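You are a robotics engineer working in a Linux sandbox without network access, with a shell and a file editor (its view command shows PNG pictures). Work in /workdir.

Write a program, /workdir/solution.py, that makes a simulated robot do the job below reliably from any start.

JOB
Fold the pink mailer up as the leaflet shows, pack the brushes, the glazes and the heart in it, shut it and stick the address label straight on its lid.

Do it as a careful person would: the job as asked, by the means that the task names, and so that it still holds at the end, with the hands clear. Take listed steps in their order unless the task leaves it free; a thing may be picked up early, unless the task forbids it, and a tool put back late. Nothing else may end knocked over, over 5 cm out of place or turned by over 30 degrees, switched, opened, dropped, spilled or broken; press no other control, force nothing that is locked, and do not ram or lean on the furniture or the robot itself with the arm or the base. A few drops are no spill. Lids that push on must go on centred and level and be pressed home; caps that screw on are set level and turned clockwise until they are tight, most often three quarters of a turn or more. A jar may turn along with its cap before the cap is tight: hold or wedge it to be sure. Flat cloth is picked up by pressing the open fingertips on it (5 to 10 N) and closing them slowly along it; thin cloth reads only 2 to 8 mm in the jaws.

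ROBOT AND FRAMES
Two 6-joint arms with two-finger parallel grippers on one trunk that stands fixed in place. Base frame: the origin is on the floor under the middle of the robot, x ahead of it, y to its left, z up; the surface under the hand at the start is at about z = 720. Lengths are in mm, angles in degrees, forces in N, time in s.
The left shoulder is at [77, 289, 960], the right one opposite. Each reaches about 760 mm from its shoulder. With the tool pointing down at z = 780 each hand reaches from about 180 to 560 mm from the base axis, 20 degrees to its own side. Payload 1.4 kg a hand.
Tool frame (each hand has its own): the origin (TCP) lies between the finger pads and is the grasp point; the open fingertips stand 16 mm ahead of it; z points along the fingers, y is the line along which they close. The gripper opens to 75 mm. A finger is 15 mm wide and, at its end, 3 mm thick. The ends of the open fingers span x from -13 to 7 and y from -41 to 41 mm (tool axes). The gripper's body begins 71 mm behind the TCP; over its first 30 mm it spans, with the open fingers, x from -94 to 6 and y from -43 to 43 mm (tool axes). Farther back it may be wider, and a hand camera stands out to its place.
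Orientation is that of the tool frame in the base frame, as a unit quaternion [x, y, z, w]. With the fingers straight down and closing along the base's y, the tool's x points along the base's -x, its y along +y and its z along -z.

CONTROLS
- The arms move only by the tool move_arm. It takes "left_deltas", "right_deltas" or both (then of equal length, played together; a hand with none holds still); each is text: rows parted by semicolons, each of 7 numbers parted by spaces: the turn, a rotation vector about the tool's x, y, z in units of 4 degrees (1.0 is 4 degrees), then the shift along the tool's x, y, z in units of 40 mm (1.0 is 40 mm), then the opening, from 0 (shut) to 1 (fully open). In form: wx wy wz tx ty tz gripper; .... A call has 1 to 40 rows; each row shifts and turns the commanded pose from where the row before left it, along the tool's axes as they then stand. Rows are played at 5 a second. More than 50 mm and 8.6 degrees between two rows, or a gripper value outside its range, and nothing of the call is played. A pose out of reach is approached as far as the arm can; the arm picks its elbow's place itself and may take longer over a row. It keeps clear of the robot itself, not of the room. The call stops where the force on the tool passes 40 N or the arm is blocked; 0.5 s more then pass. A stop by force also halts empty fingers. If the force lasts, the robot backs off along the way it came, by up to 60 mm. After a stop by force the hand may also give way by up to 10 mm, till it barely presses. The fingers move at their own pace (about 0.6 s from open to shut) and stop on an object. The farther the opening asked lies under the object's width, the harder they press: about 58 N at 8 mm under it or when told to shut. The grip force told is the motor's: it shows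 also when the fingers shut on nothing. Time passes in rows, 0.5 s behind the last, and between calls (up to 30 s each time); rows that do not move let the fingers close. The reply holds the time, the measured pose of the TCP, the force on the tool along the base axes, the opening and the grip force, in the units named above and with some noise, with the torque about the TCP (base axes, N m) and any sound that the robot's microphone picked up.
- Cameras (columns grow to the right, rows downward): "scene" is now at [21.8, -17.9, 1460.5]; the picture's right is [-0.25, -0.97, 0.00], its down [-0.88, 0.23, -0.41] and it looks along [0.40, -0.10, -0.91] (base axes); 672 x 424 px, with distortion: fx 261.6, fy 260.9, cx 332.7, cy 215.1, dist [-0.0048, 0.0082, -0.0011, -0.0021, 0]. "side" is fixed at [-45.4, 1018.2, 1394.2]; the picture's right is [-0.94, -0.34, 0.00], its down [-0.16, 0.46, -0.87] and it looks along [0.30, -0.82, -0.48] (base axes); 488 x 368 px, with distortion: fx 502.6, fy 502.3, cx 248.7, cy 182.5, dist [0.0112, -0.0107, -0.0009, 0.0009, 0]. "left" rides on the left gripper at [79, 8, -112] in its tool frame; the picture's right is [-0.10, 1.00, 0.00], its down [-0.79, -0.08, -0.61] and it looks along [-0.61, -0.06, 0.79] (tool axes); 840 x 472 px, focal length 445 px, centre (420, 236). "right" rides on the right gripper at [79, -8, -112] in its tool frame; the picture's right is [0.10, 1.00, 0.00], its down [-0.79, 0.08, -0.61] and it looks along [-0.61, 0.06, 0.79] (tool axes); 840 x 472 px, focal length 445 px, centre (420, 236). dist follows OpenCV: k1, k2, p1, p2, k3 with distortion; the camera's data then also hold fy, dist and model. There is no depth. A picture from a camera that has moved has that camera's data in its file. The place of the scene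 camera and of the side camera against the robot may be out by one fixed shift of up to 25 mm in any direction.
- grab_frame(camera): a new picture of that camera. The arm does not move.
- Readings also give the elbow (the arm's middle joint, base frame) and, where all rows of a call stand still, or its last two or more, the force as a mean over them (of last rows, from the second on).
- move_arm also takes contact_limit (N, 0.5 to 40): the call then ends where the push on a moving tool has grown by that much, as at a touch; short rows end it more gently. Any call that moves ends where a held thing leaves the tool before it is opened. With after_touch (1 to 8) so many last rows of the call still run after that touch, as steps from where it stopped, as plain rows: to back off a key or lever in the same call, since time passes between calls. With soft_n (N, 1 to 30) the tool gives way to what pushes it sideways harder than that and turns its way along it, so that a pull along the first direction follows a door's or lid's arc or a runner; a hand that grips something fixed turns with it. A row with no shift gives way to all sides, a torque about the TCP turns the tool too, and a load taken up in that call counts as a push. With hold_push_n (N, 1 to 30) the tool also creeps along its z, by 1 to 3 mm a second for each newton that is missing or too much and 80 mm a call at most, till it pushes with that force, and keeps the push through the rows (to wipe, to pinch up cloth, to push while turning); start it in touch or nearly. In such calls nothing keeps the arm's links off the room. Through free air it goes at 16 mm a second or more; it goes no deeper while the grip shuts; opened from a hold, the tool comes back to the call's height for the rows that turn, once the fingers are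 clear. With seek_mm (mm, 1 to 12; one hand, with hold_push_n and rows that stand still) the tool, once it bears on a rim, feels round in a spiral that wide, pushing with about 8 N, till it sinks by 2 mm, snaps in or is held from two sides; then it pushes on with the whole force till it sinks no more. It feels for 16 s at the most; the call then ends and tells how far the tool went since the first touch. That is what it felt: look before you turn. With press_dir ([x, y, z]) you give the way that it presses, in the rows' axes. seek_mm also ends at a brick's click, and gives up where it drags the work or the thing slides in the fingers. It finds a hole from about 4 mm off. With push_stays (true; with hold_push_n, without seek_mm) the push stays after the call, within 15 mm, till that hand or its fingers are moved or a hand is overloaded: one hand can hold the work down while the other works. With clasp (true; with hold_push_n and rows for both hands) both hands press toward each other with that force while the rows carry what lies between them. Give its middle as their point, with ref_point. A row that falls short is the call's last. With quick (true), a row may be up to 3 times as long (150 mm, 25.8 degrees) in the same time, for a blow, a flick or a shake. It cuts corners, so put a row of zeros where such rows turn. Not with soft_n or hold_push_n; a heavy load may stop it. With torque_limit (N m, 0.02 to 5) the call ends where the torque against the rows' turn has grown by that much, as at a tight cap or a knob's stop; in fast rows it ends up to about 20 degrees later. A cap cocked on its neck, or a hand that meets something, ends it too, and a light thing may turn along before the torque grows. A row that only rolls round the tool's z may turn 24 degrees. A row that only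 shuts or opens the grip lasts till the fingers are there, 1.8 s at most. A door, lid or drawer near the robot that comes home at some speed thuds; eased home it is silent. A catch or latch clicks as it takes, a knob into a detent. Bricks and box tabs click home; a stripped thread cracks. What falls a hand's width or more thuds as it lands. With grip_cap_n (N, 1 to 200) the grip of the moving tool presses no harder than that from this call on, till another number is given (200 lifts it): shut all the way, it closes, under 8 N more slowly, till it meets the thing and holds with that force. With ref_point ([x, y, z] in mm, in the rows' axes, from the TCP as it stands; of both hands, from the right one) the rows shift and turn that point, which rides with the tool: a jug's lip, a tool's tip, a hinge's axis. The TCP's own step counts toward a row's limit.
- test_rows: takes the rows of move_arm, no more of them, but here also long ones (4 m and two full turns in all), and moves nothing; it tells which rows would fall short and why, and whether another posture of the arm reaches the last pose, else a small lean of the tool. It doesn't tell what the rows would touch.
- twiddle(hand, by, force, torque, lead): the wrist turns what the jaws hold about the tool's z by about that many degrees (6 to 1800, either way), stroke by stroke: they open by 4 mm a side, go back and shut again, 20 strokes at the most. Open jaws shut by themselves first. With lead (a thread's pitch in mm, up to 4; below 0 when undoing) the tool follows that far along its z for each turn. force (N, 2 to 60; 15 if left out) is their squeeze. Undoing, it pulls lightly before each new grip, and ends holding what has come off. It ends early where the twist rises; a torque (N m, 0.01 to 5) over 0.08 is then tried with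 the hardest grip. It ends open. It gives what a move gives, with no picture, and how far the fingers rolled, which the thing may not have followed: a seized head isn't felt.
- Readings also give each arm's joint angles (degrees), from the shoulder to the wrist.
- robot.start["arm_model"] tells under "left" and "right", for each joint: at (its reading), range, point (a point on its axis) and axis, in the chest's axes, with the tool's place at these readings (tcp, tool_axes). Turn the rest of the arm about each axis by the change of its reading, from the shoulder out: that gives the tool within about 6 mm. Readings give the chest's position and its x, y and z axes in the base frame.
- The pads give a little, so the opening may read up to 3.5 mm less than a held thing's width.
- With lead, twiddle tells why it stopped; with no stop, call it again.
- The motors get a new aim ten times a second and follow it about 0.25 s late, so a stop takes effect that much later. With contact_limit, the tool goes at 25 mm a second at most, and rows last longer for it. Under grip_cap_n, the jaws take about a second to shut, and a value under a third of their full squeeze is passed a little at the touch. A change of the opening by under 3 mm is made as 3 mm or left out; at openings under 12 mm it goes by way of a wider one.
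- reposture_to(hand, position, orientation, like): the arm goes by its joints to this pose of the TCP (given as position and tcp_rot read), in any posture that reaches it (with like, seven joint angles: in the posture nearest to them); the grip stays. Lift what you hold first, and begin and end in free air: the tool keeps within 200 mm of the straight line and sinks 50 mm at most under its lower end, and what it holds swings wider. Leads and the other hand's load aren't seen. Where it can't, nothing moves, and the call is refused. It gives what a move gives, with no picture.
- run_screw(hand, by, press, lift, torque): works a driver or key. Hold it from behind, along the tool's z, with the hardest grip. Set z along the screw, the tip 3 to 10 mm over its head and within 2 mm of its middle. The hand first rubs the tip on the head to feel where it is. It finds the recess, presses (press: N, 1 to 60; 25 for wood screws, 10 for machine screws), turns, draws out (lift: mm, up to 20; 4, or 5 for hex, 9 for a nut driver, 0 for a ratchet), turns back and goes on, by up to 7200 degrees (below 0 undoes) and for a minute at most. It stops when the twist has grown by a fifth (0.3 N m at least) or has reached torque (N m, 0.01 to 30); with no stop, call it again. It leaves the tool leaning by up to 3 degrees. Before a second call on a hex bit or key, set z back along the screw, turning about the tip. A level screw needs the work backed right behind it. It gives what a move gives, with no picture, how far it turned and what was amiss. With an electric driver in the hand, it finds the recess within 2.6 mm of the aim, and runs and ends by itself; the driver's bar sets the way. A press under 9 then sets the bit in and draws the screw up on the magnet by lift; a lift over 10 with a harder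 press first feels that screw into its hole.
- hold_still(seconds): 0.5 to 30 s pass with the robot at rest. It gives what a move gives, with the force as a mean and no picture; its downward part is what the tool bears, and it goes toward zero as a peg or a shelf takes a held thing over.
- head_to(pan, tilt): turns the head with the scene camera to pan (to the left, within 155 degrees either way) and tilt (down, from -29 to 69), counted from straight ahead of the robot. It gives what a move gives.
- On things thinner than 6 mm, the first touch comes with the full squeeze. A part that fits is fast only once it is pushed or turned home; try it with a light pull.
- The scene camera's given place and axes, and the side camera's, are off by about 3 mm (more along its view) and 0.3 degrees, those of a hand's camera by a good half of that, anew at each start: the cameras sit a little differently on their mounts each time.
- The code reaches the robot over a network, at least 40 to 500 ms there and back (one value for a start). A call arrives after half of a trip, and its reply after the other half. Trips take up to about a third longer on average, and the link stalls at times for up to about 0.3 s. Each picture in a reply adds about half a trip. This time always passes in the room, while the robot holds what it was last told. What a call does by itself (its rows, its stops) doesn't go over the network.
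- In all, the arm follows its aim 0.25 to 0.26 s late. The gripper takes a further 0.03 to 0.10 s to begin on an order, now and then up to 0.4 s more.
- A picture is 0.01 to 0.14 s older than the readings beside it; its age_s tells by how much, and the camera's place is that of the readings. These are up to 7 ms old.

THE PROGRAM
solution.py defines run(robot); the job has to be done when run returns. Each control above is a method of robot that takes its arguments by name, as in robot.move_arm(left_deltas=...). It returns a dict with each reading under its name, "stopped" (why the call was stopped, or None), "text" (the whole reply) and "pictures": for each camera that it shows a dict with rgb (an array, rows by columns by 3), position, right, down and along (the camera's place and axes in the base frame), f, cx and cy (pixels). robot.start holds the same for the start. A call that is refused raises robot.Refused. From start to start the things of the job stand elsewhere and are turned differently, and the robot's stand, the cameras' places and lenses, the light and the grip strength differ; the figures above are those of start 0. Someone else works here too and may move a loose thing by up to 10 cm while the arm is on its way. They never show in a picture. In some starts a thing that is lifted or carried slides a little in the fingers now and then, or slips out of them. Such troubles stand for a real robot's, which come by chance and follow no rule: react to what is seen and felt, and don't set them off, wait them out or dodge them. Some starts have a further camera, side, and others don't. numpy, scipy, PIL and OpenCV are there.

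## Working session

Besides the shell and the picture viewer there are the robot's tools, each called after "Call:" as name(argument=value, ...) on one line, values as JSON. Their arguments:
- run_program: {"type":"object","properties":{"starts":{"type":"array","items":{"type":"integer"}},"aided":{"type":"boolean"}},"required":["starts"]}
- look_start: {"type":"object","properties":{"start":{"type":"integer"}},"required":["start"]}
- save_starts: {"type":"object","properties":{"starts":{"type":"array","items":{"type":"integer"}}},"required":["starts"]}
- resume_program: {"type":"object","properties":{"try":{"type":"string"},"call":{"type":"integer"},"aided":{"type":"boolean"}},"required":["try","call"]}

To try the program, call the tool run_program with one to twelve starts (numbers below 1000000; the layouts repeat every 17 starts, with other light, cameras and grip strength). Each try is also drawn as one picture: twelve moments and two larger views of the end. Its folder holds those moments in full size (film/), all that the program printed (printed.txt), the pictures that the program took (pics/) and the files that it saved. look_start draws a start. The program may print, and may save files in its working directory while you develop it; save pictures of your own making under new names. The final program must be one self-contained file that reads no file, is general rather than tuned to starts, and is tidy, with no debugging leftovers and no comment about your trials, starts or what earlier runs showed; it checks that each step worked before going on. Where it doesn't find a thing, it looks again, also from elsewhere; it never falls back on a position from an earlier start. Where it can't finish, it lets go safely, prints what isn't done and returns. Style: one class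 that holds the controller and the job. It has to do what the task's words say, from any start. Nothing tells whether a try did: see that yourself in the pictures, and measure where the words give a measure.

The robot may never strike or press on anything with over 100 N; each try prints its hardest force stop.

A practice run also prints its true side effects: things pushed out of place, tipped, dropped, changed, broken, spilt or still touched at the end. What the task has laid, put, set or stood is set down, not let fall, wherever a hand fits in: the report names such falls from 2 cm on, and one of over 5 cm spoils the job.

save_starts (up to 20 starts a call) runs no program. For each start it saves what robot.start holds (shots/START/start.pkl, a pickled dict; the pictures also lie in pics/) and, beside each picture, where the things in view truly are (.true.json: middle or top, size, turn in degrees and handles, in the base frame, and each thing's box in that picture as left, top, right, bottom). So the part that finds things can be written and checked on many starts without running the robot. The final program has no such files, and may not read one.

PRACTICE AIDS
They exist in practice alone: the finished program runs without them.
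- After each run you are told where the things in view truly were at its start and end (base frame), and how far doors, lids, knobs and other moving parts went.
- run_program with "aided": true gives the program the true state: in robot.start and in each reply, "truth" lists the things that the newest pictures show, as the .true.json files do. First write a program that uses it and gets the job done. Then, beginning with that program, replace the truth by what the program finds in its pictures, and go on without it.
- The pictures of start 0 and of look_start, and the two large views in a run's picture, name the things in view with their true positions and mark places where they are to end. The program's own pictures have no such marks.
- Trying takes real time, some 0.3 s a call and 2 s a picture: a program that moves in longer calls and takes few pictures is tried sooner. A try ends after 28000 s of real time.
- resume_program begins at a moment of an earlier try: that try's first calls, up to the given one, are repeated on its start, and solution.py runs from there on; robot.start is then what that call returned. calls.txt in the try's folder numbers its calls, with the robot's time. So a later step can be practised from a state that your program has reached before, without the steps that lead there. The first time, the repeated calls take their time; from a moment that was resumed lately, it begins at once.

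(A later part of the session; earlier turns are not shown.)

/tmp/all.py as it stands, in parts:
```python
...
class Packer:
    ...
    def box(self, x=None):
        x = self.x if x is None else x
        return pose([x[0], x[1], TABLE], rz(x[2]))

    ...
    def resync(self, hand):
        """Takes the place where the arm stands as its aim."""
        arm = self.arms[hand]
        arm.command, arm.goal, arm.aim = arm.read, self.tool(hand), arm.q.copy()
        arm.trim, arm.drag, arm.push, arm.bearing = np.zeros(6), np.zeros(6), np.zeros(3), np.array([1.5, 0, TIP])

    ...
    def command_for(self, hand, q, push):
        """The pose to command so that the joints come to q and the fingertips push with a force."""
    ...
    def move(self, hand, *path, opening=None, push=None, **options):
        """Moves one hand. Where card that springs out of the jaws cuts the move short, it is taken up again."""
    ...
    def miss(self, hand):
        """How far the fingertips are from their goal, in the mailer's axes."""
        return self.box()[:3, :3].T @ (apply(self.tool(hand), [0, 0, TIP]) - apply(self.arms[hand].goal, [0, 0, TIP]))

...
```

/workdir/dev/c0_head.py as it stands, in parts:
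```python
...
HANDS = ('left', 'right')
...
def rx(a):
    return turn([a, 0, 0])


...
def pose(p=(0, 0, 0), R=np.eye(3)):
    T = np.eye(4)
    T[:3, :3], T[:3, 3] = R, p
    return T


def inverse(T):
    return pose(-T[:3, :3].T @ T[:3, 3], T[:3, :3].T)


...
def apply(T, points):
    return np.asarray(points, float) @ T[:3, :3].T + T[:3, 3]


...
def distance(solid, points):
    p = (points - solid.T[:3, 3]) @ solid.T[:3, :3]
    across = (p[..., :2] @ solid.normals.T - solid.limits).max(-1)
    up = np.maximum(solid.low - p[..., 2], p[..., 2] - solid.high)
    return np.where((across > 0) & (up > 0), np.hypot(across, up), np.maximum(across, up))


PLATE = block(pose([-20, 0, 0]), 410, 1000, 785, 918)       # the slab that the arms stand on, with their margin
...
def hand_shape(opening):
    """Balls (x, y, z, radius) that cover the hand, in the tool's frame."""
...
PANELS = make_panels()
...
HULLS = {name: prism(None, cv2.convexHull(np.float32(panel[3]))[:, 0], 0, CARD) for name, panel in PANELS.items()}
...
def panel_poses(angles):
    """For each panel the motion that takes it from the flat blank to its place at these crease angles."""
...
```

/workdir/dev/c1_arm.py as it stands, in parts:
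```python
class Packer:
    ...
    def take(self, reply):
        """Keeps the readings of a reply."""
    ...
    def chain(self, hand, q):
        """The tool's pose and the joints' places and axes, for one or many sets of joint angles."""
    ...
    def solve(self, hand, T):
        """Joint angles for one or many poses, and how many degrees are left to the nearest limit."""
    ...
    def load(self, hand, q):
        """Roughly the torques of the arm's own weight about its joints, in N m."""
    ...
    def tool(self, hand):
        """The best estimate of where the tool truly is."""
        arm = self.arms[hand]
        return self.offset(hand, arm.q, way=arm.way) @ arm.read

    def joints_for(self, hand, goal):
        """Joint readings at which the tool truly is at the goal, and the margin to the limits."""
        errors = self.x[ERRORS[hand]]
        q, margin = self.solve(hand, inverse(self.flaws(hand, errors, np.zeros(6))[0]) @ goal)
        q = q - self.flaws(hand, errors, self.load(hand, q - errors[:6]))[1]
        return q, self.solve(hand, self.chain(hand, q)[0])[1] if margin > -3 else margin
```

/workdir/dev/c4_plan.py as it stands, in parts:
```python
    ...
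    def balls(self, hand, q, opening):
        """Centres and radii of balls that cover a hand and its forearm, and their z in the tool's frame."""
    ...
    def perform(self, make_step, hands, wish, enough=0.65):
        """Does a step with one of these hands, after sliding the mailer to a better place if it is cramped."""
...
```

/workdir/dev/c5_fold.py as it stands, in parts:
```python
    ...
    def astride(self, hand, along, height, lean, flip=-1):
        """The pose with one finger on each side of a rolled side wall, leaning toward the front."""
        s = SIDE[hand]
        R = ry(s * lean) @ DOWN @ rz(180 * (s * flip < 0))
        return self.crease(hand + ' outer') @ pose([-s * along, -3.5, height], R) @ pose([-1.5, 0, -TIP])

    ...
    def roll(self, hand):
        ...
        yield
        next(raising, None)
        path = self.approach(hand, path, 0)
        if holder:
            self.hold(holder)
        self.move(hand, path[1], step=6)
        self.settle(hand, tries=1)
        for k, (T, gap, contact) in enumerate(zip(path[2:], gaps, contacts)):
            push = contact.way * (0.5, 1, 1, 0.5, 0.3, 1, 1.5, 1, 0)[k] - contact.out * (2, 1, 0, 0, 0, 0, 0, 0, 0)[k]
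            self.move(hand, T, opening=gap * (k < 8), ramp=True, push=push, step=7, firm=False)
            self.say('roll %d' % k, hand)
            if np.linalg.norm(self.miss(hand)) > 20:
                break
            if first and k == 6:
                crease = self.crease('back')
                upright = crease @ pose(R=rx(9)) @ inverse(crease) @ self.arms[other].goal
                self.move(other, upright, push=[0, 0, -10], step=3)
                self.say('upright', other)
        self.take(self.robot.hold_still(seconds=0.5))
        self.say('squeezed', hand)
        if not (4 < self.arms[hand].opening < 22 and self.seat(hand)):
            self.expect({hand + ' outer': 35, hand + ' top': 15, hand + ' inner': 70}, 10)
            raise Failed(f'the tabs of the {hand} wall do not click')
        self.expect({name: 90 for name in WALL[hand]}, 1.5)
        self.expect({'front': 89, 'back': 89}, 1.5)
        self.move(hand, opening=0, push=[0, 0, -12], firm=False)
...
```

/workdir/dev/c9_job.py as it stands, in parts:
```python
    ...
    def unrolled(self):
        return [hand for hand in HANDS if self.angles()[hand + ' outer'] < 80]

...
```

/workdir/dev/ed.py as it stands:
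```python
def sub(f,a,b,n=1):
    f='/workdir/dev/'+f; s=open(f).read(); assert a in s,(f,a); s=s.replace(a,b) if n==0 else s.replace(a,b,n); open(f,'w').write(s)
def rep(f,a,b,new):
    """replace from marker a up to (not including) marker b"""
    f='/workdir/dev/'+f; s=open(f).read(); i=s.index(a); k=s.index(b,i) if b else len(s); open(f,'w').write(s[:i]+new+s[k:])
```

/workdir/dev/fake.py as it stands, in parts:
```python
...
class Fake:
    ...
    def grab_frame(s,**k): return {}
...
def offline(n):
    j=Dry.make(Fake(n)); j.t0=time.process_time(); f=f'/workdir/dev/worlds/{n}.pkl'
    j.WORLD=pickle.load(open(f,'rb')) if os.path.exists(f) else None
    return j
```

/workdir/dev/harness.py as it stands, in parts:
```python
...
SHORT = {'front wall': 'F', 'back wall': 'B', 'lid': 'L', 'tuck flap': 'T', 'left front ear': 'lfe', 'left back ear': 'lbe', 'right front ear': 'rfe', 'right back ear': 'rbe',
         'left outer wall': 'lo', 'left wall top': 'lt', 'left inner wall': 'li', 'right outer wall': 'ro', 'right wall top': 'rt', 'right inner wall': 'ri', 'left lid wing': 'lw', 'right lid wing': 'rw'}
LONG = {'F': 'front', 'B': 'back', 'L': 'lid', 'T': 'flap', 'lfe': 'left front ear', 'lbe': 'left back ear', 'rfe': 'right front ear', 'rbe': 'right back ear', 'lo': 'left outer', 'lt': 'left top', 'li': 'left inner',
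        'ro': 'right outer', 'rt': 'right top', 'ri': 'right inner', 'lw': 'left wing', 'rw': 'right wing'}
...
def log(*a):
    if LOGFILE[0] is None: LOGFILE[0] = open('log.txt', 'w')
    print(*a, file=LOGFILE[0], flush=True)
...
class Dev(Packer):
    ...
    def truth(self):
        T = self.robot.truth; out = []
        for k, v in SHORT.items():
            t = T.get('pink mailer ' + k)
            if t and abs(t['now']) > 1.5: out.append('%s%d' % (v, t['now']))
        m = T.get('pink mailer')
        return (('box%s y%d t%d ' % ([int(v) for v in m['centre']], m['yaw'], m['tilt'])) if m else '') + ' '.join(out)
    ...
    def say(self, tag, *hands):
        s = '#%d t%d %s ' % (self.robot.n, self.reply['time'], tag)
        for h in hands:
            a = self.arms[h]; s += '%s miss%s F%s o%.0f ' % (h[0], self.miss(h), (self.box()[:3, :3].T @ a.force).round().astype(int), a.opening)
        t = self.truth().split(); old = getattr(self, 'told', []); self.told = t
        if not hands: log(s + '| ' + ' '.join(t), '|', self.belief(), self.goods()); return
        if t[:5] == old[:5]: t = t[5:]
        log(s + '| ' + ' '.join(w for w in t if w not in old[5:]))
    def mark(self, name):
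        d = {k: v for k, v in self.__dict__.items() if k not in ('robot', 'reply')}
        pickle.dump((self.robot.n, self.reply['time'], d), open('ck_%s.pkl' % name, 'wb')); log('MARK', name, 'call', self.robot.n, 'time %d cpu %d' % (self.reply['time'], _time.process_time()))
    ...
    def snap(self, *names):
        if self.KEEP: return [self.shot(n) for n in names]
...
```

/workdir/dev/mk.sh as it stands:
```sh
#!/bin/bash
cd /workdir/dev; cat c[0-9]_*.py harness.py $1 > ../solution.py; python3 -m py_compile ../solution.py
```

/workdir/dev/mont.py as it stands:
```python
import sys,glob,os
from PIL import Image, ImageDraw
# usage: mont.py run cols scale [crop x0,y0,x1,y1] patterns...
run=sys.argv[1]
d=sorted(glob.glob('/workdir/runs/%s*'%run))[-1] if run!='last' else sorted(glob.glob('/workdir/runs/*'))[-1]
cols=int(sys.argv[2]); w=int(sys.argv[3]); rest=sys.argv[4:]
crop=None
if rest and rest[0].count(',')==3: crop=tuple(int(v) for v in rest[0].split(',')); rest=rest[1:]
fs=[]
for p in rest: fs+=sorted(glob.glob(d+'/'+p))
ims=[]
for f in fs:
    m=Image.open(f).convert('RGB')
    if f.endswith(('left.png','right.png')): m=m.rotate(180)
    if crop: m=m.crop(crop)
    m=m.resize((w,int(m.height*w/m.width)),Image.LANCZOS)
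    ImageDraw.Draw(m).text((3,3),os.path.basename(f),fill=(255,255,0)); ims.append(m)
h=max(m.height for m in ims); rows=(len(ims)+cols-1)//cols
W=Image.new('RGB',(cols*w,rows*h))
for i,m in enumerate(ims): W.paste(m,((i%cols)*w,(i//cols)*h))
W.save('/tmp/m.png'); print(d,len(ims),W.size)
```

```bash
cd /workdir && cat > dev/e57.py <<'E'
CK='/workdir/runs/054_start25/ck_lifting_the_inner_walls.pkl'
def experiment(j):
    def seat(hand):
        self=j; arm=self.arms[hand]
        self.snap('scene','left','right'); self.robot.grab_frame(camera='side')
        self.move(hand, opening=15, firm=False)
        self.move(hand, self.astride(hand, 26, 22, 45), push=[0, 0, -6], step=4, swing=2, firm=False); self.say('mid', hand)
        self.move(hand, self.astride(hand, 28, 10, 47), step=3, firm=False); self.say('deep', hand)
        del j.seat; self.mark('deep')
        arm.bearing = np.array([6, 0, -55.0])
        self.move(hand, push=[0, 0, -3], firm=False); self.say('eased', hand)
        self.move(hand, opening=0, grip_cap_n=12, firm=False); self.say('light', hand)
        for f in (14,22,30):
            self.move(hand, push=[0, 0, -f], firm=False); self.say('press%d'%f, hand)
        for o in (13,0,13,0,13,0):
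            self.move(hand, opening=o, grip_cap_n=200, firm=False); self.say('knead', hand)
        raise KeyboardInterrupt
    j.seat=seat
    j.perform(j.roll, j.unrolled(), 'first wall')
E
bash dev/mk.sh e57.py
```

```text
(no output)
```

Call:
resume_program(try="054_start25", call=276, aided=true)

```text
start 25: the program ran to its end; ended at 809 s after 52 calls; force stops 0; side effects: kit box right back ear is still touched; kit box left inner is still touched; picture: runs/059_start25/film.png
truly, at the start (base frame, mm): pink mailer middle [375.0, -1.0, 721.0], turned -76.0 degrees; brushes middle [533.0, 399.0, 738.0], turned -58.0 degrees; pink mailer inside top [379.0, 0.0, 723.0], turned -76.0 degrees; glazes middle [471.0, 357.0, 739.0], turned -53.0 degrees; heart middle [419.0, 298.0, 738.0], turned -62.0 degrees; address label middle [413.0, -312.0, 795.0], turned -116.0 degrees; label feeder middle [453.0, -332.0, 757.0], turned -116.0 degrees; pink mailer left inner wall middle [326.0, 192.0, 721.0], turned to 0.0 degrees (shut 90.0, open 0.0); pink mailer left wall top middle [334.0, 159.0, 721.0], turned to -0.0 degrees (shut 90.0, open 0.0); pink mailer left outer wall middle [343.0, 125.0, 721.0], turned to -0.0 degrees (shut 90.0, open 0.0); pink mailer left back ear middle [432.0, 139.0, 721.0], turned to 0.0 degrees (shut 90.0, open 0.0); pink mailer left front ear middle [259.0, 94.0, 721.0], turned to -0.0 degrees (shut 90.0, open 0.0); goods board middle [471.0, 357.0, 725.0], turned -56.0 degrees; pink mailer left lid wing middle [523.0, 151.0, 721.0], turned to 0.0 degrees (shut 90.0, open 0.0); pink mailer right inner wall middle [425.0, -194.0, 721.0], turned to 0.0 degrees (shut 90.0, open 0.0); pink mailer back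 wall middle [463.0, 22.0, 721.0], turned to -0.0 degrees (shut 90.0, open 0.0)
truly, at the end (base frame, mm): pink mailer middle [367.0, -34.0, 721.0], turned -93.0 degrees; brushes middle [533.0, 399.0, 738.0], turned -58.0 degrees; pink mailer inside top [371.0, -34.0, 723.0], turned -93.0 degrees; glazes middle [471.0, 357.0, 739.0], turned -53.0 degrees; heart middle [419.0, 298.0, 738.0], turned -62.0 degrees; address label middle [413.0, -312.0, 795.0], turned -116.0 degrees; pink mailer right back ear middle [398.0, -128.0, 754.0], turned to 94.7 degrees (shut 90.0, open 0.0); pink mailer left wall top middle [372.0, 60.0, 787.0], turned to 48.6 degrees (shut 90.0, open 0.0); pink mailer left inner wall middle [370.0, 27.0, 788.0], turned to 42.4 degrees (shut 90.0, open 0.0); pink mailer left back ear middle [407.0, 54.0, 754.0], turned to 101.7 degrees (shut 90.0, open 0.0); pink mailer left outer wall middle [372.0, 64.0, 753.0], turned to 91.0 degrees (shut 90.0, open 0.0); pink mailer right front ear middle [323.0, -126.0, 757.0], turned to 92.3 degrees (shut 90.0, open 0.0); pink mailer left lid wing middle [441.0, 73.0, 842.0], turned to 0.4 degrees (shut 90.0, open 0.0); pink mailer right outer wall middle [361.0, -164.0, 721.0], turned to -0.0 degrees (shut 90.0, open 0.0); pink mailer left front ear middle [332.0, 60.0, 757.0], turned to 94.9 degrees (shut 90.0, open 0.0); pink mailer right lid wing middle [430.0, -148.0, 842.0], turned to 0.4 degrees (shut 90.0, open 0.0)
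truly, parts that move: pink mailer left inner wall turns from 90 (shut) to 0 (open) degrees: 0 at the start, 0 to 42.4 on the way, 42.4 at the end; pink mailer left wall top turns from 90 (shut) to 0 (open) degrees: -0 at the start, -3.9 to 48.6 on the way, 48.6 at the end; pink mailer left outer wall turns from 90 (shut) to 0 (open) degrees: -0 at the start, -0.1 to 91 on the way, 91 at the end; pink mailer left back ear turns from 90 (shut) to 0 (open) degrees: 0 at the start, 0 to 101.7 on the way, 101.7 at the end; pink mailer left front ear turns from 90 (shut) to 0 (open) degrees: -0 at the start, -0 to 94.9 on the way, 94.9 at the end; pink mailer left lid wing turns from 90 (shut) to 0 (open) degrees: 0 at the start, 0 to 0.5 on the way, 0.4 at the end; pink mailer right inner wall turns from 90 (shut) to 0 (open) degrees: 0 at the start, 0 to 12.2 on the way, 12.2 at the end; pink mailer back wall turns from 90 (shut) to 0 (open) degrees: -0 at the start, -0.1 to 85.5 on the way, 85.5 at the end
FAILED the tabs of the left wall do not click
```

```bash
cd /workdir; d=runs/$(ls -t runs | head -1); cat $d/log.txt | grep -v "rehearsed.*-9.00\|  track" | cut -c1-170 | tail -28; ls $d/pics | grep png | tail -4; python3 dev/mont.py last 2 760 $(ls $d/pics | grep png | tail -4 | sed 's#^#pics/#')
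```

```text
  rehearsed first wall left [369.2  -9.1 -82.7] 0.45 True
  rehearsed first wall left [370.1 -30.2 -93.1] 0.99 True
#282 t723 pinched r miss[-0.5 -0.5  0.3] F[0 2 2] o2 | rbe99
#287 t729 dragged r miss[-0.   0.4  0.4] F[ 0 -1  0] o2 | box[367, -28, 722] y-93 t0 F77 rbe98
#291 t736 watched | box[367, -28, 722] y-93 t0 F77 lbe99 rfe92 rbe98 li16 ri12 | off [ 0.4  0.8 -0.1]  
#296 t749 holds l miss[-3.8 -3.4 -1.3] F[-1  1 10] o60 | lfe92 lt-3 li4
#300 t755 pinched r miss[ 0.1 -3.3 -3.7] F[ 2 -4  0] o2 | rbe91 li3
#301 t760 raised r miss[ 4.6 -0.  -3.6] F[1 1 2] o2 | box[363, -29, 722] y-94 t0
#310 t776 pinched r miss[2.2 0.5 1.7] F[ 2 -3  0] o2 | B24 rbe92
#311 t780 raised r miss[1.8 1.  3.8] F[ 1 -4 10] o2 | box[365, -29, 721] y-94 t0 rbe93
  gauge back expected 85 likely [84. 88.] range 2117
#315 t788 watched | box[366, -28, 721] y-93 t0 F77 B85 lfe92 lbe99 rfe92 rbe93 li10 ri12 | off [ 0.1 -0.1 -0.4] li+4 
#320 t796 roll 0 l miss[-2.7 -0.7  0.3] F[-5  0  0] o0 | box[367, -34, 721] y-93 t0 rbe94 lt-1 li9
#321 t798 roll 1 l miss[-1.9 -3.  -1.4] F[-2  1  0] o0 | lo8 lt9 li32
#322 t800 roll 2 l miss[-0.5 -2.5 -1.3] F[-2  1 -1] o40 | lo35 lt11 li36
#323 t802 roll 3 l miss[-1.5 -1.7 -0.2] F[-2 -1  3] o70 | lo66 lt8 li29
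#324 t804 roll 4 l miss[-1.2 -3.1 -0.3] F[-3  1  2] o60 | lo90 li28
#325 t805 roll 5 l miss[2.  1.9 7.5] F[-1  1  2] o49 | lfe93 lbe101 lo91 lt26 li40
#326 t807 roll 6 l miss[ 6.4 13.  14.4] F[-1  0  3] o35 | lfe94 lt48 li42
#327 t808 squeezed l miss[ 6.4 13.  14.5] F[-1 -1  2] o35 | 
FAILED the tabs of the left wall do not click run:2251 experiment:2274 perform:1151 roll:1665
box[367, -34, 721] y-93 t0 F77 B85 lfe94 lbe101 rfe92 rbe94 lo91 lt48 li42 ri12
351_right.png
361_scene.png
363_left.png
374_scene.png
/workdir/runs/059_start25 4 (1520, 958)
```

```bash
cd /workdir && cp solution.py /tmp/sol_keep.py && cat > solution.py <<'E'
def run(robot):
    for c in ('scene', 'left', 'right', 'side'):
        robot.grab_frame(camera=c)
E
```

```text
(no output)
```

Call:
resume_program(try="059_start25", call=326)

```text
start 25: the program ran to its end; ended at 809 s after 4 calls; force stops 0; side effects: kit box right back ear is still touched; kit box left inner is still touched; picture: runs/060_start25/film.png
truly, at the start (base frame, mm): pink mailer middle [375.0, -1.0, 721.0], turned -76.0 degrees; brushes middle [533.0, 399.0, 738.0], turned -58.0 degrees; pink mailer inside top [379.0, 0.0, 723.0], turned -76.0 degrees; glazes middle [471.0, 357.0, 739.0], turned -53.0 degrees; heart middle [419.0, 298.0, 738.0], turned -62.0 degrees; address label middle [413.0, -312.0, 795.0], turned -116.0 degrees; label feeder middle [453.0, -332.0, 757.0], turned -116.0 degrees; pink mailer left inner wall middle [326.0, 192.0, 721.0], turned to 0.0 degrees (shut 90.0, open 0.0); pink mailer left wall top middle [334.0, 159.0, 721.0], turned to -0.0 degrees (shut 90.0, open 0.0); pink mailer left outer wall middle [343.0, 125.0, 721.0], turned to -0.0 degrees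 (shut 90.0, open 0.0); pink mailer left back ear middle [432.0, 139.0, 721.0], turned to 0.0 degrees (shut 90.0, open 0.0); pink mailer left front ear middle [259.0, 94.0, 721.0], turned to -0.0 degrees (shut 90.0, open 0.0); goods board middle [471.0, 357.0, 725.0], turned -56.0 degrees; pink mailer left lid wing middle [523.0, 151.0, 721.0], turned to 0.0 degrees (shut 90.0, open 0.0); pink mailer right inner wall middle [425.0, -194.0, 721.0], turned to 0.0 degrees (shut 90.0, open 0.0); pink mailer back wall middle [463.0, 22.0, 721.0], turned to -0.0 degrees (shut 90.0, open 0.0)
truly, at the end (base frame, mm): pink mailer middle [367.0, -34.0, 721.0], turned -93.0 degrees; brushes middle [533.0, 399.0, 738.0], turned -58.0 degrees; pink mailer inside top [371.0, -34.0, 723.0], turned -93.0 degrees; glazes middle [471.0, 357.0, 739.0], turned -53.0 degrees; heart middle [419.0, 298.0, 738.0], turned -62.0 degrees; address label middle [413.0, -312.0, 795.0], turned -116.0 degrees; pink mailer right back ear middle [398.0, -128.0, 754.0], turned to 94.7 degrees (shut 90.0, open 0.0); pink mailer left wall top middle [372.0, 60.0, 787.0], turned to 48.6 degrees (shut 90.0, open 0.0); pink mailer left inner wall middle [370.0, 27.0, 788.0], turned to 42.4 degrees (shut 90.0, open 0.0); pink mailer left outer wall middle [372.0, 64.0, 753.0], turned to 91.0 degrees (shut 90.0, open 0.0); pink mailer right front ear middle [323.0, -126.0, 757.0], turned to 92.3 degrees (shut 90.0, open 0.0); pink mailer left lid wing middle [441.0, 73.0, 842.0], turned to 0.4 degrees (shut 90.0, open 0.0); pink mailer right outer wall middle [361.0, -164.0, 721.0], turned to -0.0 degrees (shut 90.0, open 0.0); pink mailer left front ear middle [332.0, 60.0, 757.0], turned to 94.9 degrees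 (shut 90.0, open 0.0); pink mailer right lid wing middle [430.0, -148.0, 842.0], turned to 0.4 degrees (shut 90.0, open 0.0); pink mailer right wall top middle [359.0, -199.0, 722.0], turned to 0.5 degrees (shut 90.0, open 0.0)
truly, parts that move: pink mailer left inner wall turns from 90 (shut) to 0 (open) degrees: 0 at the start, 0 to 42.4 on the way, 42.4 at the end; pink mailer left wall top turns from 90 (shut) to 0 (open) degrees: -0 at the start, -3.9 to 48.6 on the way, 48.6 at the end; pink mailer left outer wall turns from 90 (shut) to 0 (open) degrees: -0 at the start, -0.1 to 91 on the way, 91 at the end; pink mailer left back ear turns from 90 (shut) to 0 (open) degrees: 0 at the start, 0 to 101.7 on the way, 101.7 at the end; pink mailer left front ear turns from 90 (shut) to 0 (open) degrees: -0 at the start, -0 to 94.9 on the way, 94.9 at the end; pink mailer left lid wing turns from 90 (shut) to 0 (open) degrees: 0 at the start, 0 to 0.5 on the way, 0.4 at the end; pink mailer right inner wall turns from 90 (shut) to 0 (open) degrees: 0 at the start, 0 to 12.2 on the way, 12.2 at the end; pink mailer back wall turns from 90 (shut) to 0 (open) degrees: -0 at the start, -0.1 to 85.5 on the way, 85.5 at the end
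```

```bash
cd /workdir && python3 dev/mont.py last 2 760 'pics/*.png'
```

```text
/workdir/runs/060_start25 4 (1520, 1146)
```

View /tmp/m.png

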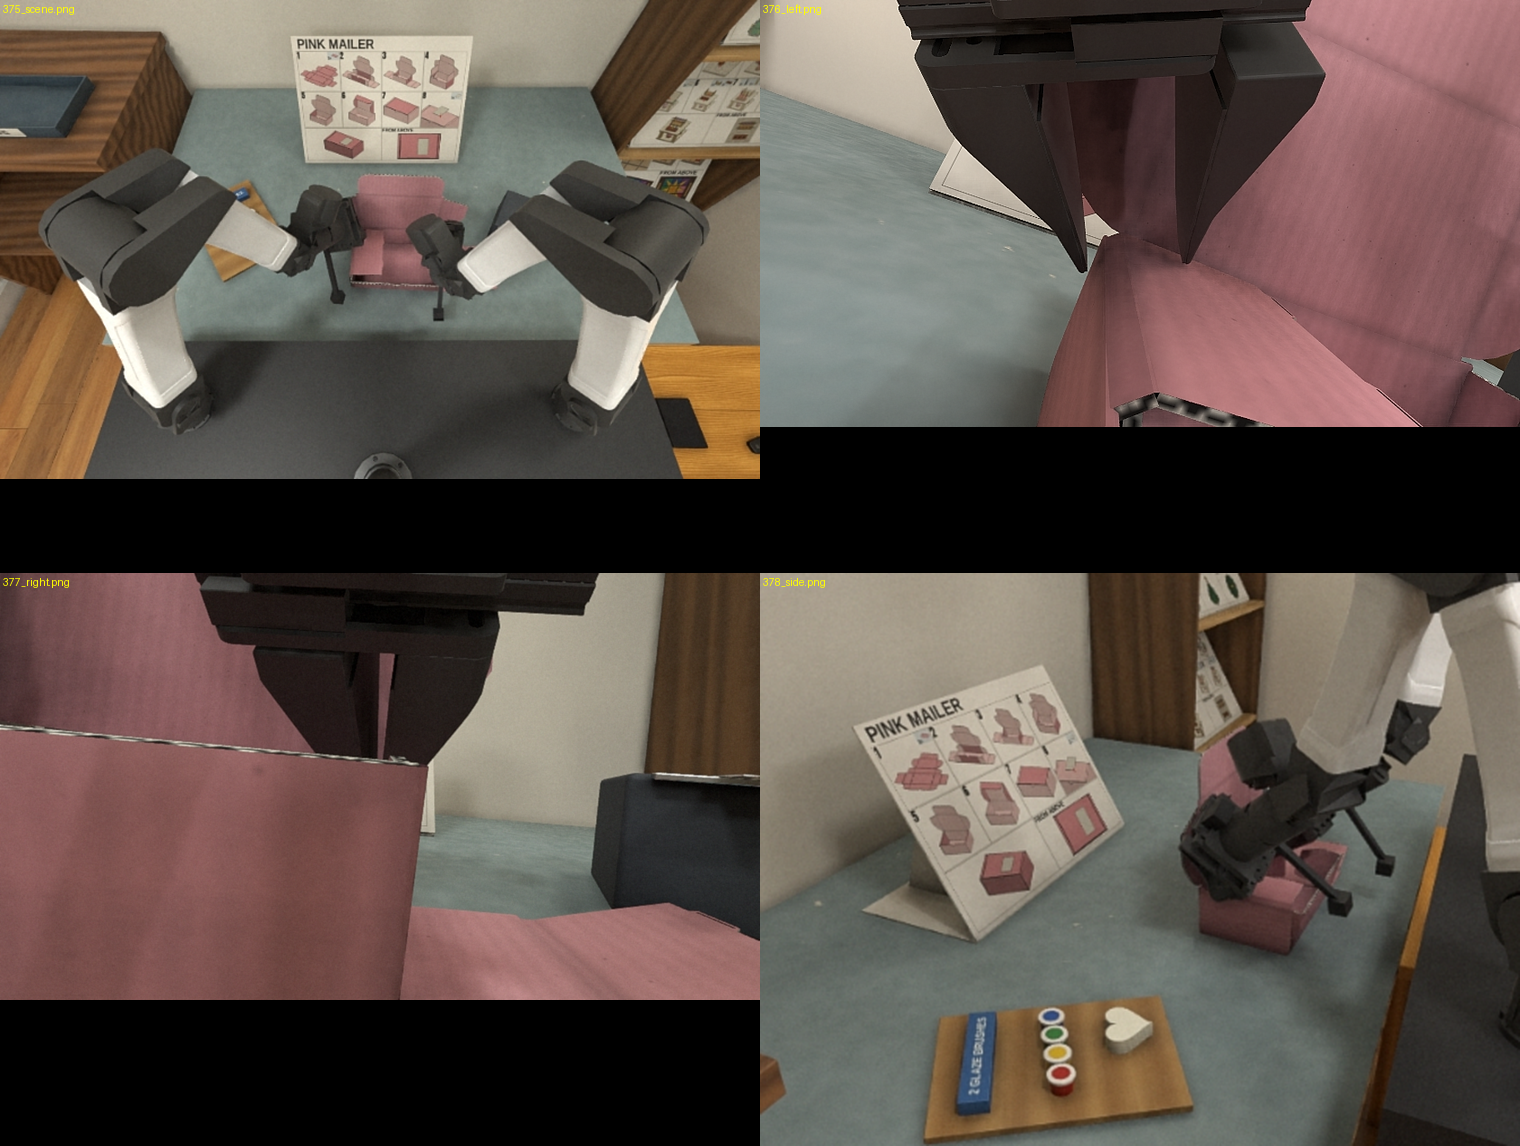

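```bash
cd /workdir/dev && cat > t_near.py <<'E'
exec(open('/workdir/dev/fake.py').read())
D=pickle.load(open('/workdir/runs/059_start25/data.pkl','rb')); d=D[-1]
j=offline(8); j.x=d['x'].copy()
for h in HANDS: j.arms[h].q=d['q'][h]; j.arms[h].read=j.chain(h,d['q'][h])[0]; j.arms[h].opening=d['o'][h]
m=d['truth']['pink mailer']; print(j.x[:3],m['centre'],m['yaw'])
A={LONG[v]:d['truth']['pink mailer '+k]['now'] for k,v in SHORT.items() if 'pink mailer '+k in d['truth']}
B=j.box([m['centre'][0]+.5,m['centre'][1],m['yaw']]); P=panel_poses(A)
for h in HANDS:
    T=inverse(B)@j.tool(h); print(h,'tip',apply(T,[1.5,0,16]),'z',T[:3,2].round(2),'x',T[:3,0].round(2),'cam',apply(T,[79,0,-112]))
    S=hand_shape(d['o'][h]); c=apply(T,S[:,:3])
    for n in PANELS:
        HULLS[n].T=P[n]; g=distance(HULLS[n],c)-S[:,3]
        if g.min()<14: print('  ',n,g.min().round(1),S[g.argmin()])
    print('  table',(c[:,2]-S[:,3]).min())
E
python3 t_near.py
```

```text
[366.7 -27.4 -93.1] [367.0, -34.0, 721.0] -93.0
left tip [-86.   37.2  64.2] z [ 0.3  0.7 -0.7] x [ 0.3 -0.7 -0.6] cam [-104.2 -106.9   99.8]
   lid 11.9 [-95.  -38.4 -46.    0. ]
   left back ear 10.0 [ 7.  17.4 16.   0. ]
   left outer 1.8 [ 7.  17.4 16.   0. ]
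   left top 7.3 [-4.  17.4 16.   0. ]
   left inner -1.2 [  7.  -17.4  16.    0. ]
   left wing 8.1 [-95.   17.4 -46.    0. ]
  table 52.66654361992249
right tip [90.8 27.6 41.1] z [ 0.1  0.8 -0.6] x [-0.  -0.6 -0.8] cam [  80.2 -120.3   61.7]
   right front ear 10.0 [  7.   -1.1 -30.    0. ]
   right back ear -1.1 [ 7.  -1.1  0.   0. ]
  table 36.79221423165443
```

```bash
cd /workdir/dev && cat >> t_near.py <<'E'
h='right'; c,r,z=j.balls(h,j.arms[h].q,2); print(j.arms[h].q, j.arms[h].limits.T)
for n,s in {**j.things,'plate':PLATE}.items():
    g=distance(s,c)-r; print(n,g.min().round(),c[g.argmin()],r[g.argmin()])
for k,t in d['truth'].items():
    if 'ear' in k or 'wall' in k: print(k,apply(inverse(B),t['centre']),t.get('size'),t['now'])
E
python3 t_near.py | tail -28; cd ..; python3 - <<'E'
from PIL import Image
m=Image.open('/workdir/runs/060_start25/pics/377_right.png').rotate(180).crop((250,60,650,330)).resize((1200,810),Image.LANCZOS).point(lambda v:min(255,int(v*1.6))); m.save('/tmp/m.png')
E
```

```text
[366.7 -27.4 -93.1] [367.0, -34.0, 721.0] -93.0
left tip [-86.   37.2  64.2] z [ 0.3  0.7 -0.7] x [ 0.3 -0.7 -0.6] cam [-104.2 -106.9   99.8]
   lid 11.9 [-95.  -38.4 -46.    0. ]
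   left back ear 10.0 [ 7.  17.4 16.   0. ]
   left outer 1.8 [ 7.  17.4 16.   0. ]
   left top 7.3 [-4.  17.4 16.   0. ]
   left inner -1.2 [  7.  -17.4  16.    0. ]
   left wing 8.1 [-95.   17.4 -46.    0. ]
  table 52.66654361992249
right tip [90.8 27.6 41.1] z [ 0.1  0.8 -0.6] x [-0.  -0.6 -0.8] cam [  80.2 -120.3   61.7]
   right front ear 10.0 [  7.   -1.1 -30.    0. ]
   right back ear -1.1 [ 7.  -1.1  0.   0. ]
  table 36.79221423165443
[ 39.6  27.7 140.3 -24.3 124.   32.6] [[-148.  -88.    2.  -88.    2. -118.]
 [ 173.  118.  175.   88.  178.  118.]]
plate 29.0 [ 240.3 -113.5  788.5] 26.0Traceback (most recent call last):
  File "/workdir/dev/t_near.py", line 19, in <module>
    if 'ear' in k or 'wall' in k: print(k,apply(inverse(B),t['centre']),t.get('size'),t['now'])
                                                                                      ~^^^^^^^
KeyError: 'now'
```

```bash
cd /workdir && cat > dev/e58.py <<'E'
CK='/workdir/runs/054_start25/ck_lifting_the_inner_walls.pkl'
def experiment(j):
    j.x=pickle.load(open('/workdir/runs/059_start25/data.pkl','rb'))[-1]['x'].copy(); j.x[1]=-33
    j.take(j.robot.start); j.robot.n=326
    for h in HANDS: j.resync(h); j.arms[h].grip={'left':35/75,'right':0}[h]
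    j.snap('scene'); j.say('start')
    R=j.box()[:3,:3]
    def sh(h,v,tag,**k):
        j.move(h,pose(R@v)@j.arms[h].goal,step=4,firm=False,**k); j.robot.grab_frame(camera='scene'); j.say(tag,h)
        log('    B %.1f'%j.robot.truth['pink mailer back wall']['now'], 'tip',apply(inverse(j.box())@j.tool(h),[1.5,0,16]))
    sh('right',[0,0,-6],'down'); sh('right',[0,0,-6],'down'); sh('right',[0,0,12],'up'); sh('right',[0,-8,0],'fwd'); sh('right',[0,8,0],'bk')
    sh('right',[0,0,8],'up'); sh('right',[0,0,-8],'down')
    sh('left',[0,0,10],'up'); sh('left',[10,0,0],'in'); sh('left',[0,0,-10],'down'); sh('left',[0,0,-6],'down'); sh('left',[-6,0,-4],'out')
    j.snap('left','right')
E
bash dev/mk.sh e58.py
```

```text
(no output)
```

Call:
resume_program(try="059_start25", call=326, aided=true)

```text
start 25: the program ran to its end; ended at 826 s after 27 calls; force stops 0; side effects: kit box right back ear is still touched; kit box left side is still touched; kit box left inner is still touched; picture: runs/061_start25/film.png
truly, at the start (base frame, mm): pink mailer middle [375.0, -1.0, 721.0], turned -76.0 degrees; brushes middle [533.0, 399.0, 738.0], turned -58.0 degrees; pink mailer inside top [379.0, 0.0, 723.0], turned -76.0 degrees; glazes middle [471.0, 357.0, 739.0], turned -53.0 degrees; heart middle [419.0, 298.0, 738.0], turned -62.0 degrees; address label middle [413.0, -312.0, 795.0], turned -116.0 degrees; label feeder middle [453.0, -332.0, 757.0], turned -116.0 degrees; pink mailer left inner wall middle [326.0, 192.0, 721.0], turned to 0.0 degrees (shut 90.0, open 0.0); pink mailer left wall top middle [334.0, 159.0, 721.0], turned to -0.0 degrees (shut 90.0, open 0.0); pink mailer left outer wall middle [343.0, 125.0, 721.0],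 turned to -0.0 degrees (shut 90.0, open 0.0); pink mailer left back ear middle [432.0, 139.0, 721.0], turned to 0.0 degrees (shut 90.0, open 0.0); pink mailer left front ear middle [259.0, 94.0, 721.0], turned to -0.0 degrees (shut 90.0, open 0.0); goods board middle [471.0, 357.0, 725.0], turned -56.0 degrees; pink mailer left lid wing middle [523.0, 151.0, 721.0], turned to 0.0 degrees (shut 90.0, open 0.0); pink mailer right inner wall middle [425.0, -194.0, 721.0], turned to 0.0 degrees (shut 90.0, open 0.0); pink mailer back wall middle [463.0, 22.0, 721.0], turned to -0.0 degrees (shut 90.0, open 0.0)
truly, at the end (base frame, mm): pink mailer middle [369.0, -31.0, 721.0], turned -93.0 degrees; brushes middle [533.0, 399.0, 738.0], turned -58.0 degrees; pink mailer inside top [373.0, -31.0, 723.0], turned -93.0 degrees; glazes middle [471.0, 357.0, 739.0], turned -53.0 degrees; heart middle [419.0, 298.0, 738.0], turned -62.0 degrees; address label middle [413.0, -312.0, 795.0], turned -116.0 degrees; pink mailer right back ear middle [399.0, -125.0, 754.0], turned to 94.1 degrees (shut 90.0, open 0.0); pink mailer left wall top middle [373.0, 63.0, 786.0], turned to 63.7 degrees (shut 90.0, open 0.0); pink mailer left inner wall middle [371.0, 31.0, 777.0], turned to 45.4 degrees (shut 90.0, open 0.0); pink mailer left outer wall middle [373.0, 67.0, 753.0], turned to 91.1 degrees (shut 90.0, open 0.0); pink mailer right front ear middle [325.0, -123.0, 756.0], turned to 92.3 degrees (shut 90.0, open 0.0); pink mailer right outer wall middle [363.0, -161.0, 722.0], turned to 0.0 degrees (shut 90.0, open 0.0); pink mailer left lid wing middle [441.0, 76.0, 842.0], turned to 0.4 degrees (shut 90.0, open 0.0); pink mailer left front ear middle [333.0, 62.0, 756.0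], turned to 98.2 degrees (shut 90.0, open 0.0); pink mailer right lid wing middle [431.0, -144.0, 842.0], turned to 0.4 degrees (shut 90.0, open 0.0); pink mailer right wall top middle [361.0, -195.0, 722.0], turned to 0.5 degrees (shut 90.0, open 0.0)
truly, parts that move: pink mailer left inner wall turns from 90 (shut) to 0 (open) degrees: 0 at the start, 0 to 45.4 on the way, 45.4 at the end; pink mailer left wall top turns from 90 (shut) to 0 (open) degrees: -0 at the start, -0 to 63.9 on the way, 63.7 at the end; pink mailer left outer wall turns from 90 (shut) to 0 (open) degrees: -0 at the start, -0 to 91.2 on the way, 91.1 at the end; pink mailer left back ear turns from 90 (shut) to 0 (open) degrees: 0 at the start, 0 to 0 on the way, 0 at the end; pink mailer left front ear turns from 90 (shut) to 0 (open) degrees: -0 at the start, -0 to 98.3 on the way, 98.2 at the end; pink mailer left lid wing turns from 90 (shut) to 0 (open) degrees: 0 at the start, 0 to 0.4 on the way, 0.4 at the end; pink mailer right inner wall turns from 90 (shut) to 0 (open) degrees: 0 at the start, 0 to 0 on the way, 0 at the end; pink mailer back wall turns from 90 (shut) to 0 (open) degrees: -0 at the start, -0 to 88.2 on the way, 85.6 at the end
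```

```bash
cd /workdir && d=runs/$(ls -t runs | head -1); cat $d/log.txt | cut -c1-170 | tail -28
```

```text
#327 t807 start | box[367, -34, 721] y-93 t0 B85 lfe94 rfe92 lo91 lt48 li42 | off [-0.3  1.  -0.1] lfe-4 lo-56 lt-33 li+27 
#329 t809 down r miss[-2.1  4.3  4.7] F[ 1 -4 11] o2 | box[370, -34, 721] y-91 t0 B86 lo90 lt49 li41
    B 86.9 tip [90.  33.4 40. ]
#331 t810 down r miss[-2.6  7.5  9.9] F[ 1 -4 12] o2 | box[372, -34, 721] y-90 t0 B88 lt50
    B 88.2 tip [89.5 36.7 39.2]
#333 t812 up r miss[-3.   3.4 -0.9] F[0 0 1] o2 | box[370, -33, 721] y-92 t0 B86 lt51
    B 86.5 tip [89.1 32.5 40.4]
#335 t813 fwd r miss[-0.4  3.4 -0.4] F[-1  1  2] o2 | box[365, -32, 721] y-94 t0 lfe95 lt52 li40
    B 86.2 tip [91.7 24.5 40.9]
#337 t814 bk r miss[-2.4  0.6 -0.6] F[ 2 -2  7] o2 | box[368, -31, 721] y-93 t0 lt53 li39
    B 86.1 tip [89.7 29.7 40.7]
#339 t816 up r miss[-1.7 -1.3 -7.3] F[ 0  1 -1] o2 | box[366, -30, 721] y-94 t0 B84
    B 84.4 tip [90.4 27.8 42. ]
#341 t817 down r miss[-4.   1.2 -0.1] F[ 0 -2  8] o2 | box[368, -31, 721] y-93 t0 B85 lt54
    B 85.6 tip [88.1 30.3 41.2]
#343 t819 up l miss[-4.6 -3.7 -6.1] F[0 0 0] o35 | lfe94 lt49 li33
    B 85.6 tip [-90.   35.1  68.4]
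#345 t820 in l miss[-10.1  -3.8  -7.6] F[-3 -1  2] o35 | lfe95 lt51 li35
    B 85.6 tip [-85.5  35.   66.9]
#347 t822 down l miss[-10.   -1.5  -3. ] F[-2  0  5] o35 | lfe96 lo91 lt57 li39
    B 85.6 tip [-85.4  37.3  61.5]
#349 t823 down l miss[-10.2  -1.   -2.3] F[-3 -4  9] o35 | lfe98 lt63 li43
    B 85.6 tip [-85.6  37.8  56.2]
#351 t825 out l miss[-4.7 -0.7  0.4] F[-2 -1  5] o35 | box[369, -31, 721] y-93 t0 li45
    B 85.6 tip [-86.2  38.1  54.8]
```

```bash
cd /workdir/dev && python3 - <<'E'
from ed import *
sub('c5_fold.py',"(0.5, 1, 1, 0.5, 0.3, 1, 1.5, 1, 0)[k]","(0.5, 1, 1, 0.5, 0.3, 2, 3, 2.5, 1)[k]")
sub('c5_fold.py',"if np.linalg.norm(self.miss(hand)) > 20:\n                break","if k < 5 and np.linalg.norm(self.miss(hand)) > 20:\n                break")
sub('c5_fold.py',"""                upright = crease @ pose(R=rx(9)) @ inverse(crease) @ self.arms[other].goal
                self.move(other, upright, push=[0, 0, -10], step=3)
""","""                self.move(other, crease @ pose(R=rx(7)) @ inverse(crease) @ self.arms[other].goal, step=3)
""")
E
cd .. && bash dev/mk.sh e57.py
```

```text
(no output)
```

Call:
resume_program(try="054_start25", call=276, aided=true)

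```text
start 25: the program ran to its end; ended at 835 s after 73 calls; force stops 1, the hardest at 42 N; side effects: kit box right back ear is still touched; kit box left side is still touched; kit box left inner is still touched; kit box left roll is still touched; picture: runs/062_start25/film.png
truly, at the start (base frame, mm): pink mailer middle [375.0, -1.0, 721.0], turned -76.0 degrees; brushes middle [533.0, 399.0, 738.0], turned -58.0 degrees; pink mailer inside top [379.0, 0.0, 723.0], turned -76.0 degrees; glazes middle [471.0, 357.0, 739.0], turned -53.0 degrees; heart middle [419.0, 298.0, 738.0], turned -62.0 degrees; address label middle [413.0, -312.0, 795.0], turned -116.0 degrees; label feeder middle [453.0, -332.0, 757.0], turned -116.0 degrees; pink mailer left inner wall middle [326.0, 192.0, 721.0], turned to 0.0 degrees (shut 90.0, open 0.0); pink mailer left wall top middle [334.0, 159.0, 721.0], turned to -0.0 degrees (shut 90.0, open 0.0); pink mailer left outer wall middle [343.0, 125.0, 721.0], turned to -0.0 degrees (shut 90.0, open 0.0); pink mailer left back ear middle [432.0, 139.0, 721.0], turned to 0.0 degrees (shut 90.0, open 0.0); pink mailer left front ear middle [259.0, 94.0, 721.0], turned to -0.0 degrees (shut 90.0, open 0.0); goods board middle [471.0, 357.0, 725.0], turned -56.0 degrees; pink mailer left lid wing middle [523.0, 151.0, 721.0], turned to 0.0 degrees (shut 90.0, open 0.0); pink mailer right inner wall middle [425.0, -194.0, 721.0], turned to 0.0 degrees (shut 90.0, open 0.0); pink mailer back wall middle [463.0, 22.0, 721.0], turned to -0.0 degrees (shut 90.0, open 0.0)
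truly, at the end (base frame, mm): pink mailer middle [367.0, -27.0, 722.0], turned -93.0 degrees; brushes middle [533.0, 399.0, 738.0], turned -58.0 degrees; pink mailer inside top [371.0, -27.0, 723.0], turned -93.0 degrees; glazes middle [471.0, 357.0, 739.0], turned -53.0 degrees; heart middle [419.0, 298.0, 738.0], turned -62.0 degrees; address label middle [413.0, -312.0, 795.0], turned -116.0 degrees; pink mailer left outer wall middle [373.0, 71.0, 753.0], turned to 89.9 degrees (shut 90.0, open 0.0); pink mailer left inner wall middle [372.0, 65.0, 754.0], turned to 90.7 degrees (shut 90.0, open 0.0); pink mailer right back ear middle [395.0, -122.0, 753.0], turned to 93.2 degrees (shut 90.0, open 0.0); pink mailer left wall top middle [373.0, 68.0, 785.0], turned to 89.8 degrees (shut 90.0, open 0.0); pink mailer right front ear middle [327.0, -119.0, 753.0], turned to 91.6 degrees (shut 90.0, open 0.0); pink mailer left front ear middle [338.0, 70.0, 753.0], turned to 89.5 degrees (shut 90.0, open 0.0); pink mailer right outer wall middle [359.0, -157.0, 722.0], turned to 0.0 degrees (shut 90.0, open 0.0); pink mailer right wall top middle [357.0, -191.0, 722.0], turned to 0.3 degrees (shut 90.0, open 0.0); pink mailer right lid wing middle [423.0, -141.0, 843.0], turned to 0.4 degrees (shut 90.0, open 0.0); pink mailer back wall middle [427.0, -31.0, 753.0], turned to 87.9 degrees (shut 90.0, open 0.0)
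truly, parts that move: pink mailer left inner wall turns from 90 (shut) to 0 (open) degrees: 0 at the start, 0 to 123.5 on the way, 90.7 at the end; pink mailer left wall top turns from 90 (shut) to 0 (open) degrees: -0 at the start, -4 to 89.8 on the way, 89.8 at the end; pink mailer left outer wall turns from 90 (shut) to 0 (open) degrees: -0 at the start, -0 to 91.1 on the way, 89.9 at the end; pink mailer left back ear turns from 90 (shut) to 0 (open) degrees: 0 at the start, 0 to 100.7 on the way, 89.8 at the end; pink mailer left front ear turns from 90 (shut) to 0 (open) degrees: -0 at the start, -0 to 96.5 on the way, 89.5 at the end; pink mailer left lid wing turns from 90 (shut) to 0 (open) degrees: 0 at the start, 0 to 0.5 on the way, 0.4 at the end; pink mailer right inner wall turns from 90 (shut) to 0 (open) degrees: 0 at the start, 0 to 12.2 on the way, 12.1 at the end; pink mailer back wall turns from 90 (shut) to 0 (open) degrees: -0 at the start, -0.1 to 88.3 on the way, 87.9 at the end
too many troubles
```

```bash
cd /workdir && d=runs/$(ls -t runs | head -1); cat $d/log.txt | grep -v "rehearsed.*-9.00\|  track" | cut -c1-170 | tail -30
```

```text
  gauge back expected 85 likely [84. 88.] range 1992
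#315 t787 watched | box[367, -27, 721] y-93 t0 F77 B84 lfe92 lbe99 rfe92 rbe93 li10 ri12 | off [ 0.2  0.5 -0.4] li+5 ri+4 
#320 t795 roll 0 l miss[-2.9 -1.2  1. ] F[-5 -2  2] o0 | box[367, -33, 722] y-93 t0 rbe94 lt-1 li9
#321 t798 roll 1 l miss[-1.3 -3.1 -1.3] F[-2  0 -1] o0 | box[368, -33, 721] y-93 t0 B85 lo8 lt9 li33
#322 t800 roll 2 l miss[ 0.1 -2.6 -0.6] F[-1  1  0] o40 | lo36 lt11 li34
#323 t802 roll 3 l miss[-1.2 -0.7  0.7] F[-2  1  0] o70 | lo66 lt8 li29
#324 t804 roll 4 l miss[-0.5 -3.1  0.6] F[-2  1  3] o60 | lfe93 lo91 li27
#325 t805 roll 5 l miss[3.  0.8 6. ] F[-2  1  3] o49 | lbe100 lt27 li42
#326 t807 roll 6 l miss[4.  7.2 9. ] F[1 0 2] o34 | lfe95 lbe99 lo90 lt61
#327 t808 upright r miss[5.3 6.2 4.7] F[3 1 9] o2 | box[368, -33, 722] y-93 t1 lfe96 rbe95 lt65
#328 t810 roll 7 l miss[ 4.1  8.4 11.6] F[-1 -3  6] o22 | lfe92 lo89 lt58 li79
#329 t812 roll 8 l miss[ 6.4  8.7 14.1] F[-3 -3  6] o11 | box[368, -33, 722] y-93 t0 lfe89 lbe90 rbe94 lt52 li114
#330 t813 squeezed l miss[ 6.3  8.7 14. ] F[-2 -2  6] o11 | lt51 li116
  !335 ["left hand out of reach, approached as far as the arm can: row 1 (row 1: the arm can't take that pose from this posture; short by 0.0 mm and 4.0 degrees)"]
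#336 t818 mid l miss[ 2.6 -2.8 -7.2] F[ 0  0 14] o15 | box[365, -26, 721] y-92 t0 B88 lbe89 rfe91 rbe93 lo90 li120
#337 t820 deep l miss[ 1.6 -1.   5.7] F[ -4 -10  29] o15 | box[365, -26, 721] y-93 t0 lfe90 lt63 li109
MARK deep call 337 time 820 cpu 31
#338 t821 eased l miss[1.6 3.5 8.5] F[-4 -9 22] o15 | box[366, -27, 721] y-93 t0 lt66 li106
#339 t822 light l miss[0.4 4.2 8.7] F[-6 -6 23] o11 | lt68 li109
#340 t823 press14 l miss[-1.   0.3  2. ] F[-6 -9 33] o10 | 
  !341 ['stopped in row 2 (left hand): the force on the tool passed its limit at 42 N (the readings are from after the stop); the commanded pose is now the measured one']
#341 t825 press22 l miss[0. 0. 0.] F[-2 -1  5] o9 | box[369, -28, 723] y-93 t1 lfe89 li111
#342 t827 press30 l miss[ -1.6 -11.3 -14.7] F[ 3  4 26] o9 | box[368, -28, 722] y-94 t0 lt70 li109
#343 t828 knead l miss[ -0.3 -12.3 -15.5] F[ 5  5 28] o12 | lo89 li108
#344 t829 knead l miss[ -1.  -13.1 -15.7] F[ 4  5 25] o9 | box[367, -28, 722] y-94 t0 lt74 li106
  !345 ['heard: click, click']
#345 t831 knead l miss[  1.3 -16.9 -18.4] F[ 4  7 27] o12 | box[367, -27, 721] y-94 t0 lt82 li96
#346 t832 knead l miss[  0.1 -17.  -19. ] F[ 4  6 28] o9 | box[367, -27, 722] y-94 t0 lt85 li94
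#347 t833 knead l miss[  0.5 -18.2 -20. ] F[ 2  5 30] o13 | lt88 li91
#348 t834 knead l miss[  0.3 -18.4 -20. ] F[ 3  8 30] o9 | box[367, -27, 722] y-93 t0 B87 lt89 li90
```

```bash
cd /workdir/dev && cat > t_near.py <<'E'
exec(open('/workdir/dev/fake.py').read())
n,t,d=pickle.load(open('/workdir/runs/062_start25/ck_deep.pkl','rb')); j=offline(8); r=j.robot; j.__dict__.update(d); j.robot=r
D=pickle.load(open('/workdir/runs/062_start25/data.pkl','rb')); print(D[-1]['q'], j.arms['left'].q, j.arms['left'].limits.T)
for a in ((26,22,45),(28,10,47)):
    T=j.astride('left',*a); q,m=j.joints_for('left',T); print(q,m, apply(T,[79,0,-112]))
    j.arms['left'].bearing=np.array([1.5,0,16]); C=j.command_for('left',q,np.array([0,0,-6.])); print('  cmd',j.solve('left',C), j.arms['left'].trim)
E
python3 t_near.py; grep -n "^33[0-9]" ../runs/062_start25/calls.txt
```

```text
{'left': array([ 45. ,  35.4, 135.9, -32.3, 116.6,  31.3]), 'right': array([ 42.9,  32.2, 144.4, -39.4, 129.7,  30.9])} [ 45.4  34.2 136.2 -34.1 119.8  33.3] [[-148.  -88.    2.  -88.    2. -118.]
 [ 173.  118.  175.   88.  178.  118.]]
[ 44.8  31.9 132.  -22.5 118.8  34.2] 42.95199337819119 [253.9  75.  779. ]
  cmd (array([ 44.6,  32.9, 132.6, -18. , 116.9,  34.3]), np.float64(42.35995068844579)) [0. 0. 0. 0. 0. 0.]
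[ 45.2  35.1 133.1 -28.5 120.2  33.7] 41.867420840967526 [254.7  75.  761.9]
  cmd (array([ 45.4,  37.3, 134.6, -24.3, 118.5,  33.4]), np.float64(40.36463066438279)) [0. 0. 0. 0. 0. 0.]
330:330 813.7 s hold_still
331:331 813.9 s grab_frame
332:332 814.1 s grab_frame
333:333 814.5 s grab_frame
334:334 814.8 s grab_frame
335:335 816.4 s move_arm
336:336 818.9 s move_arm
337:337 820.6 s move_arm
338:338 821.5 s move_arm
339:339 822.6 s move_arm
```

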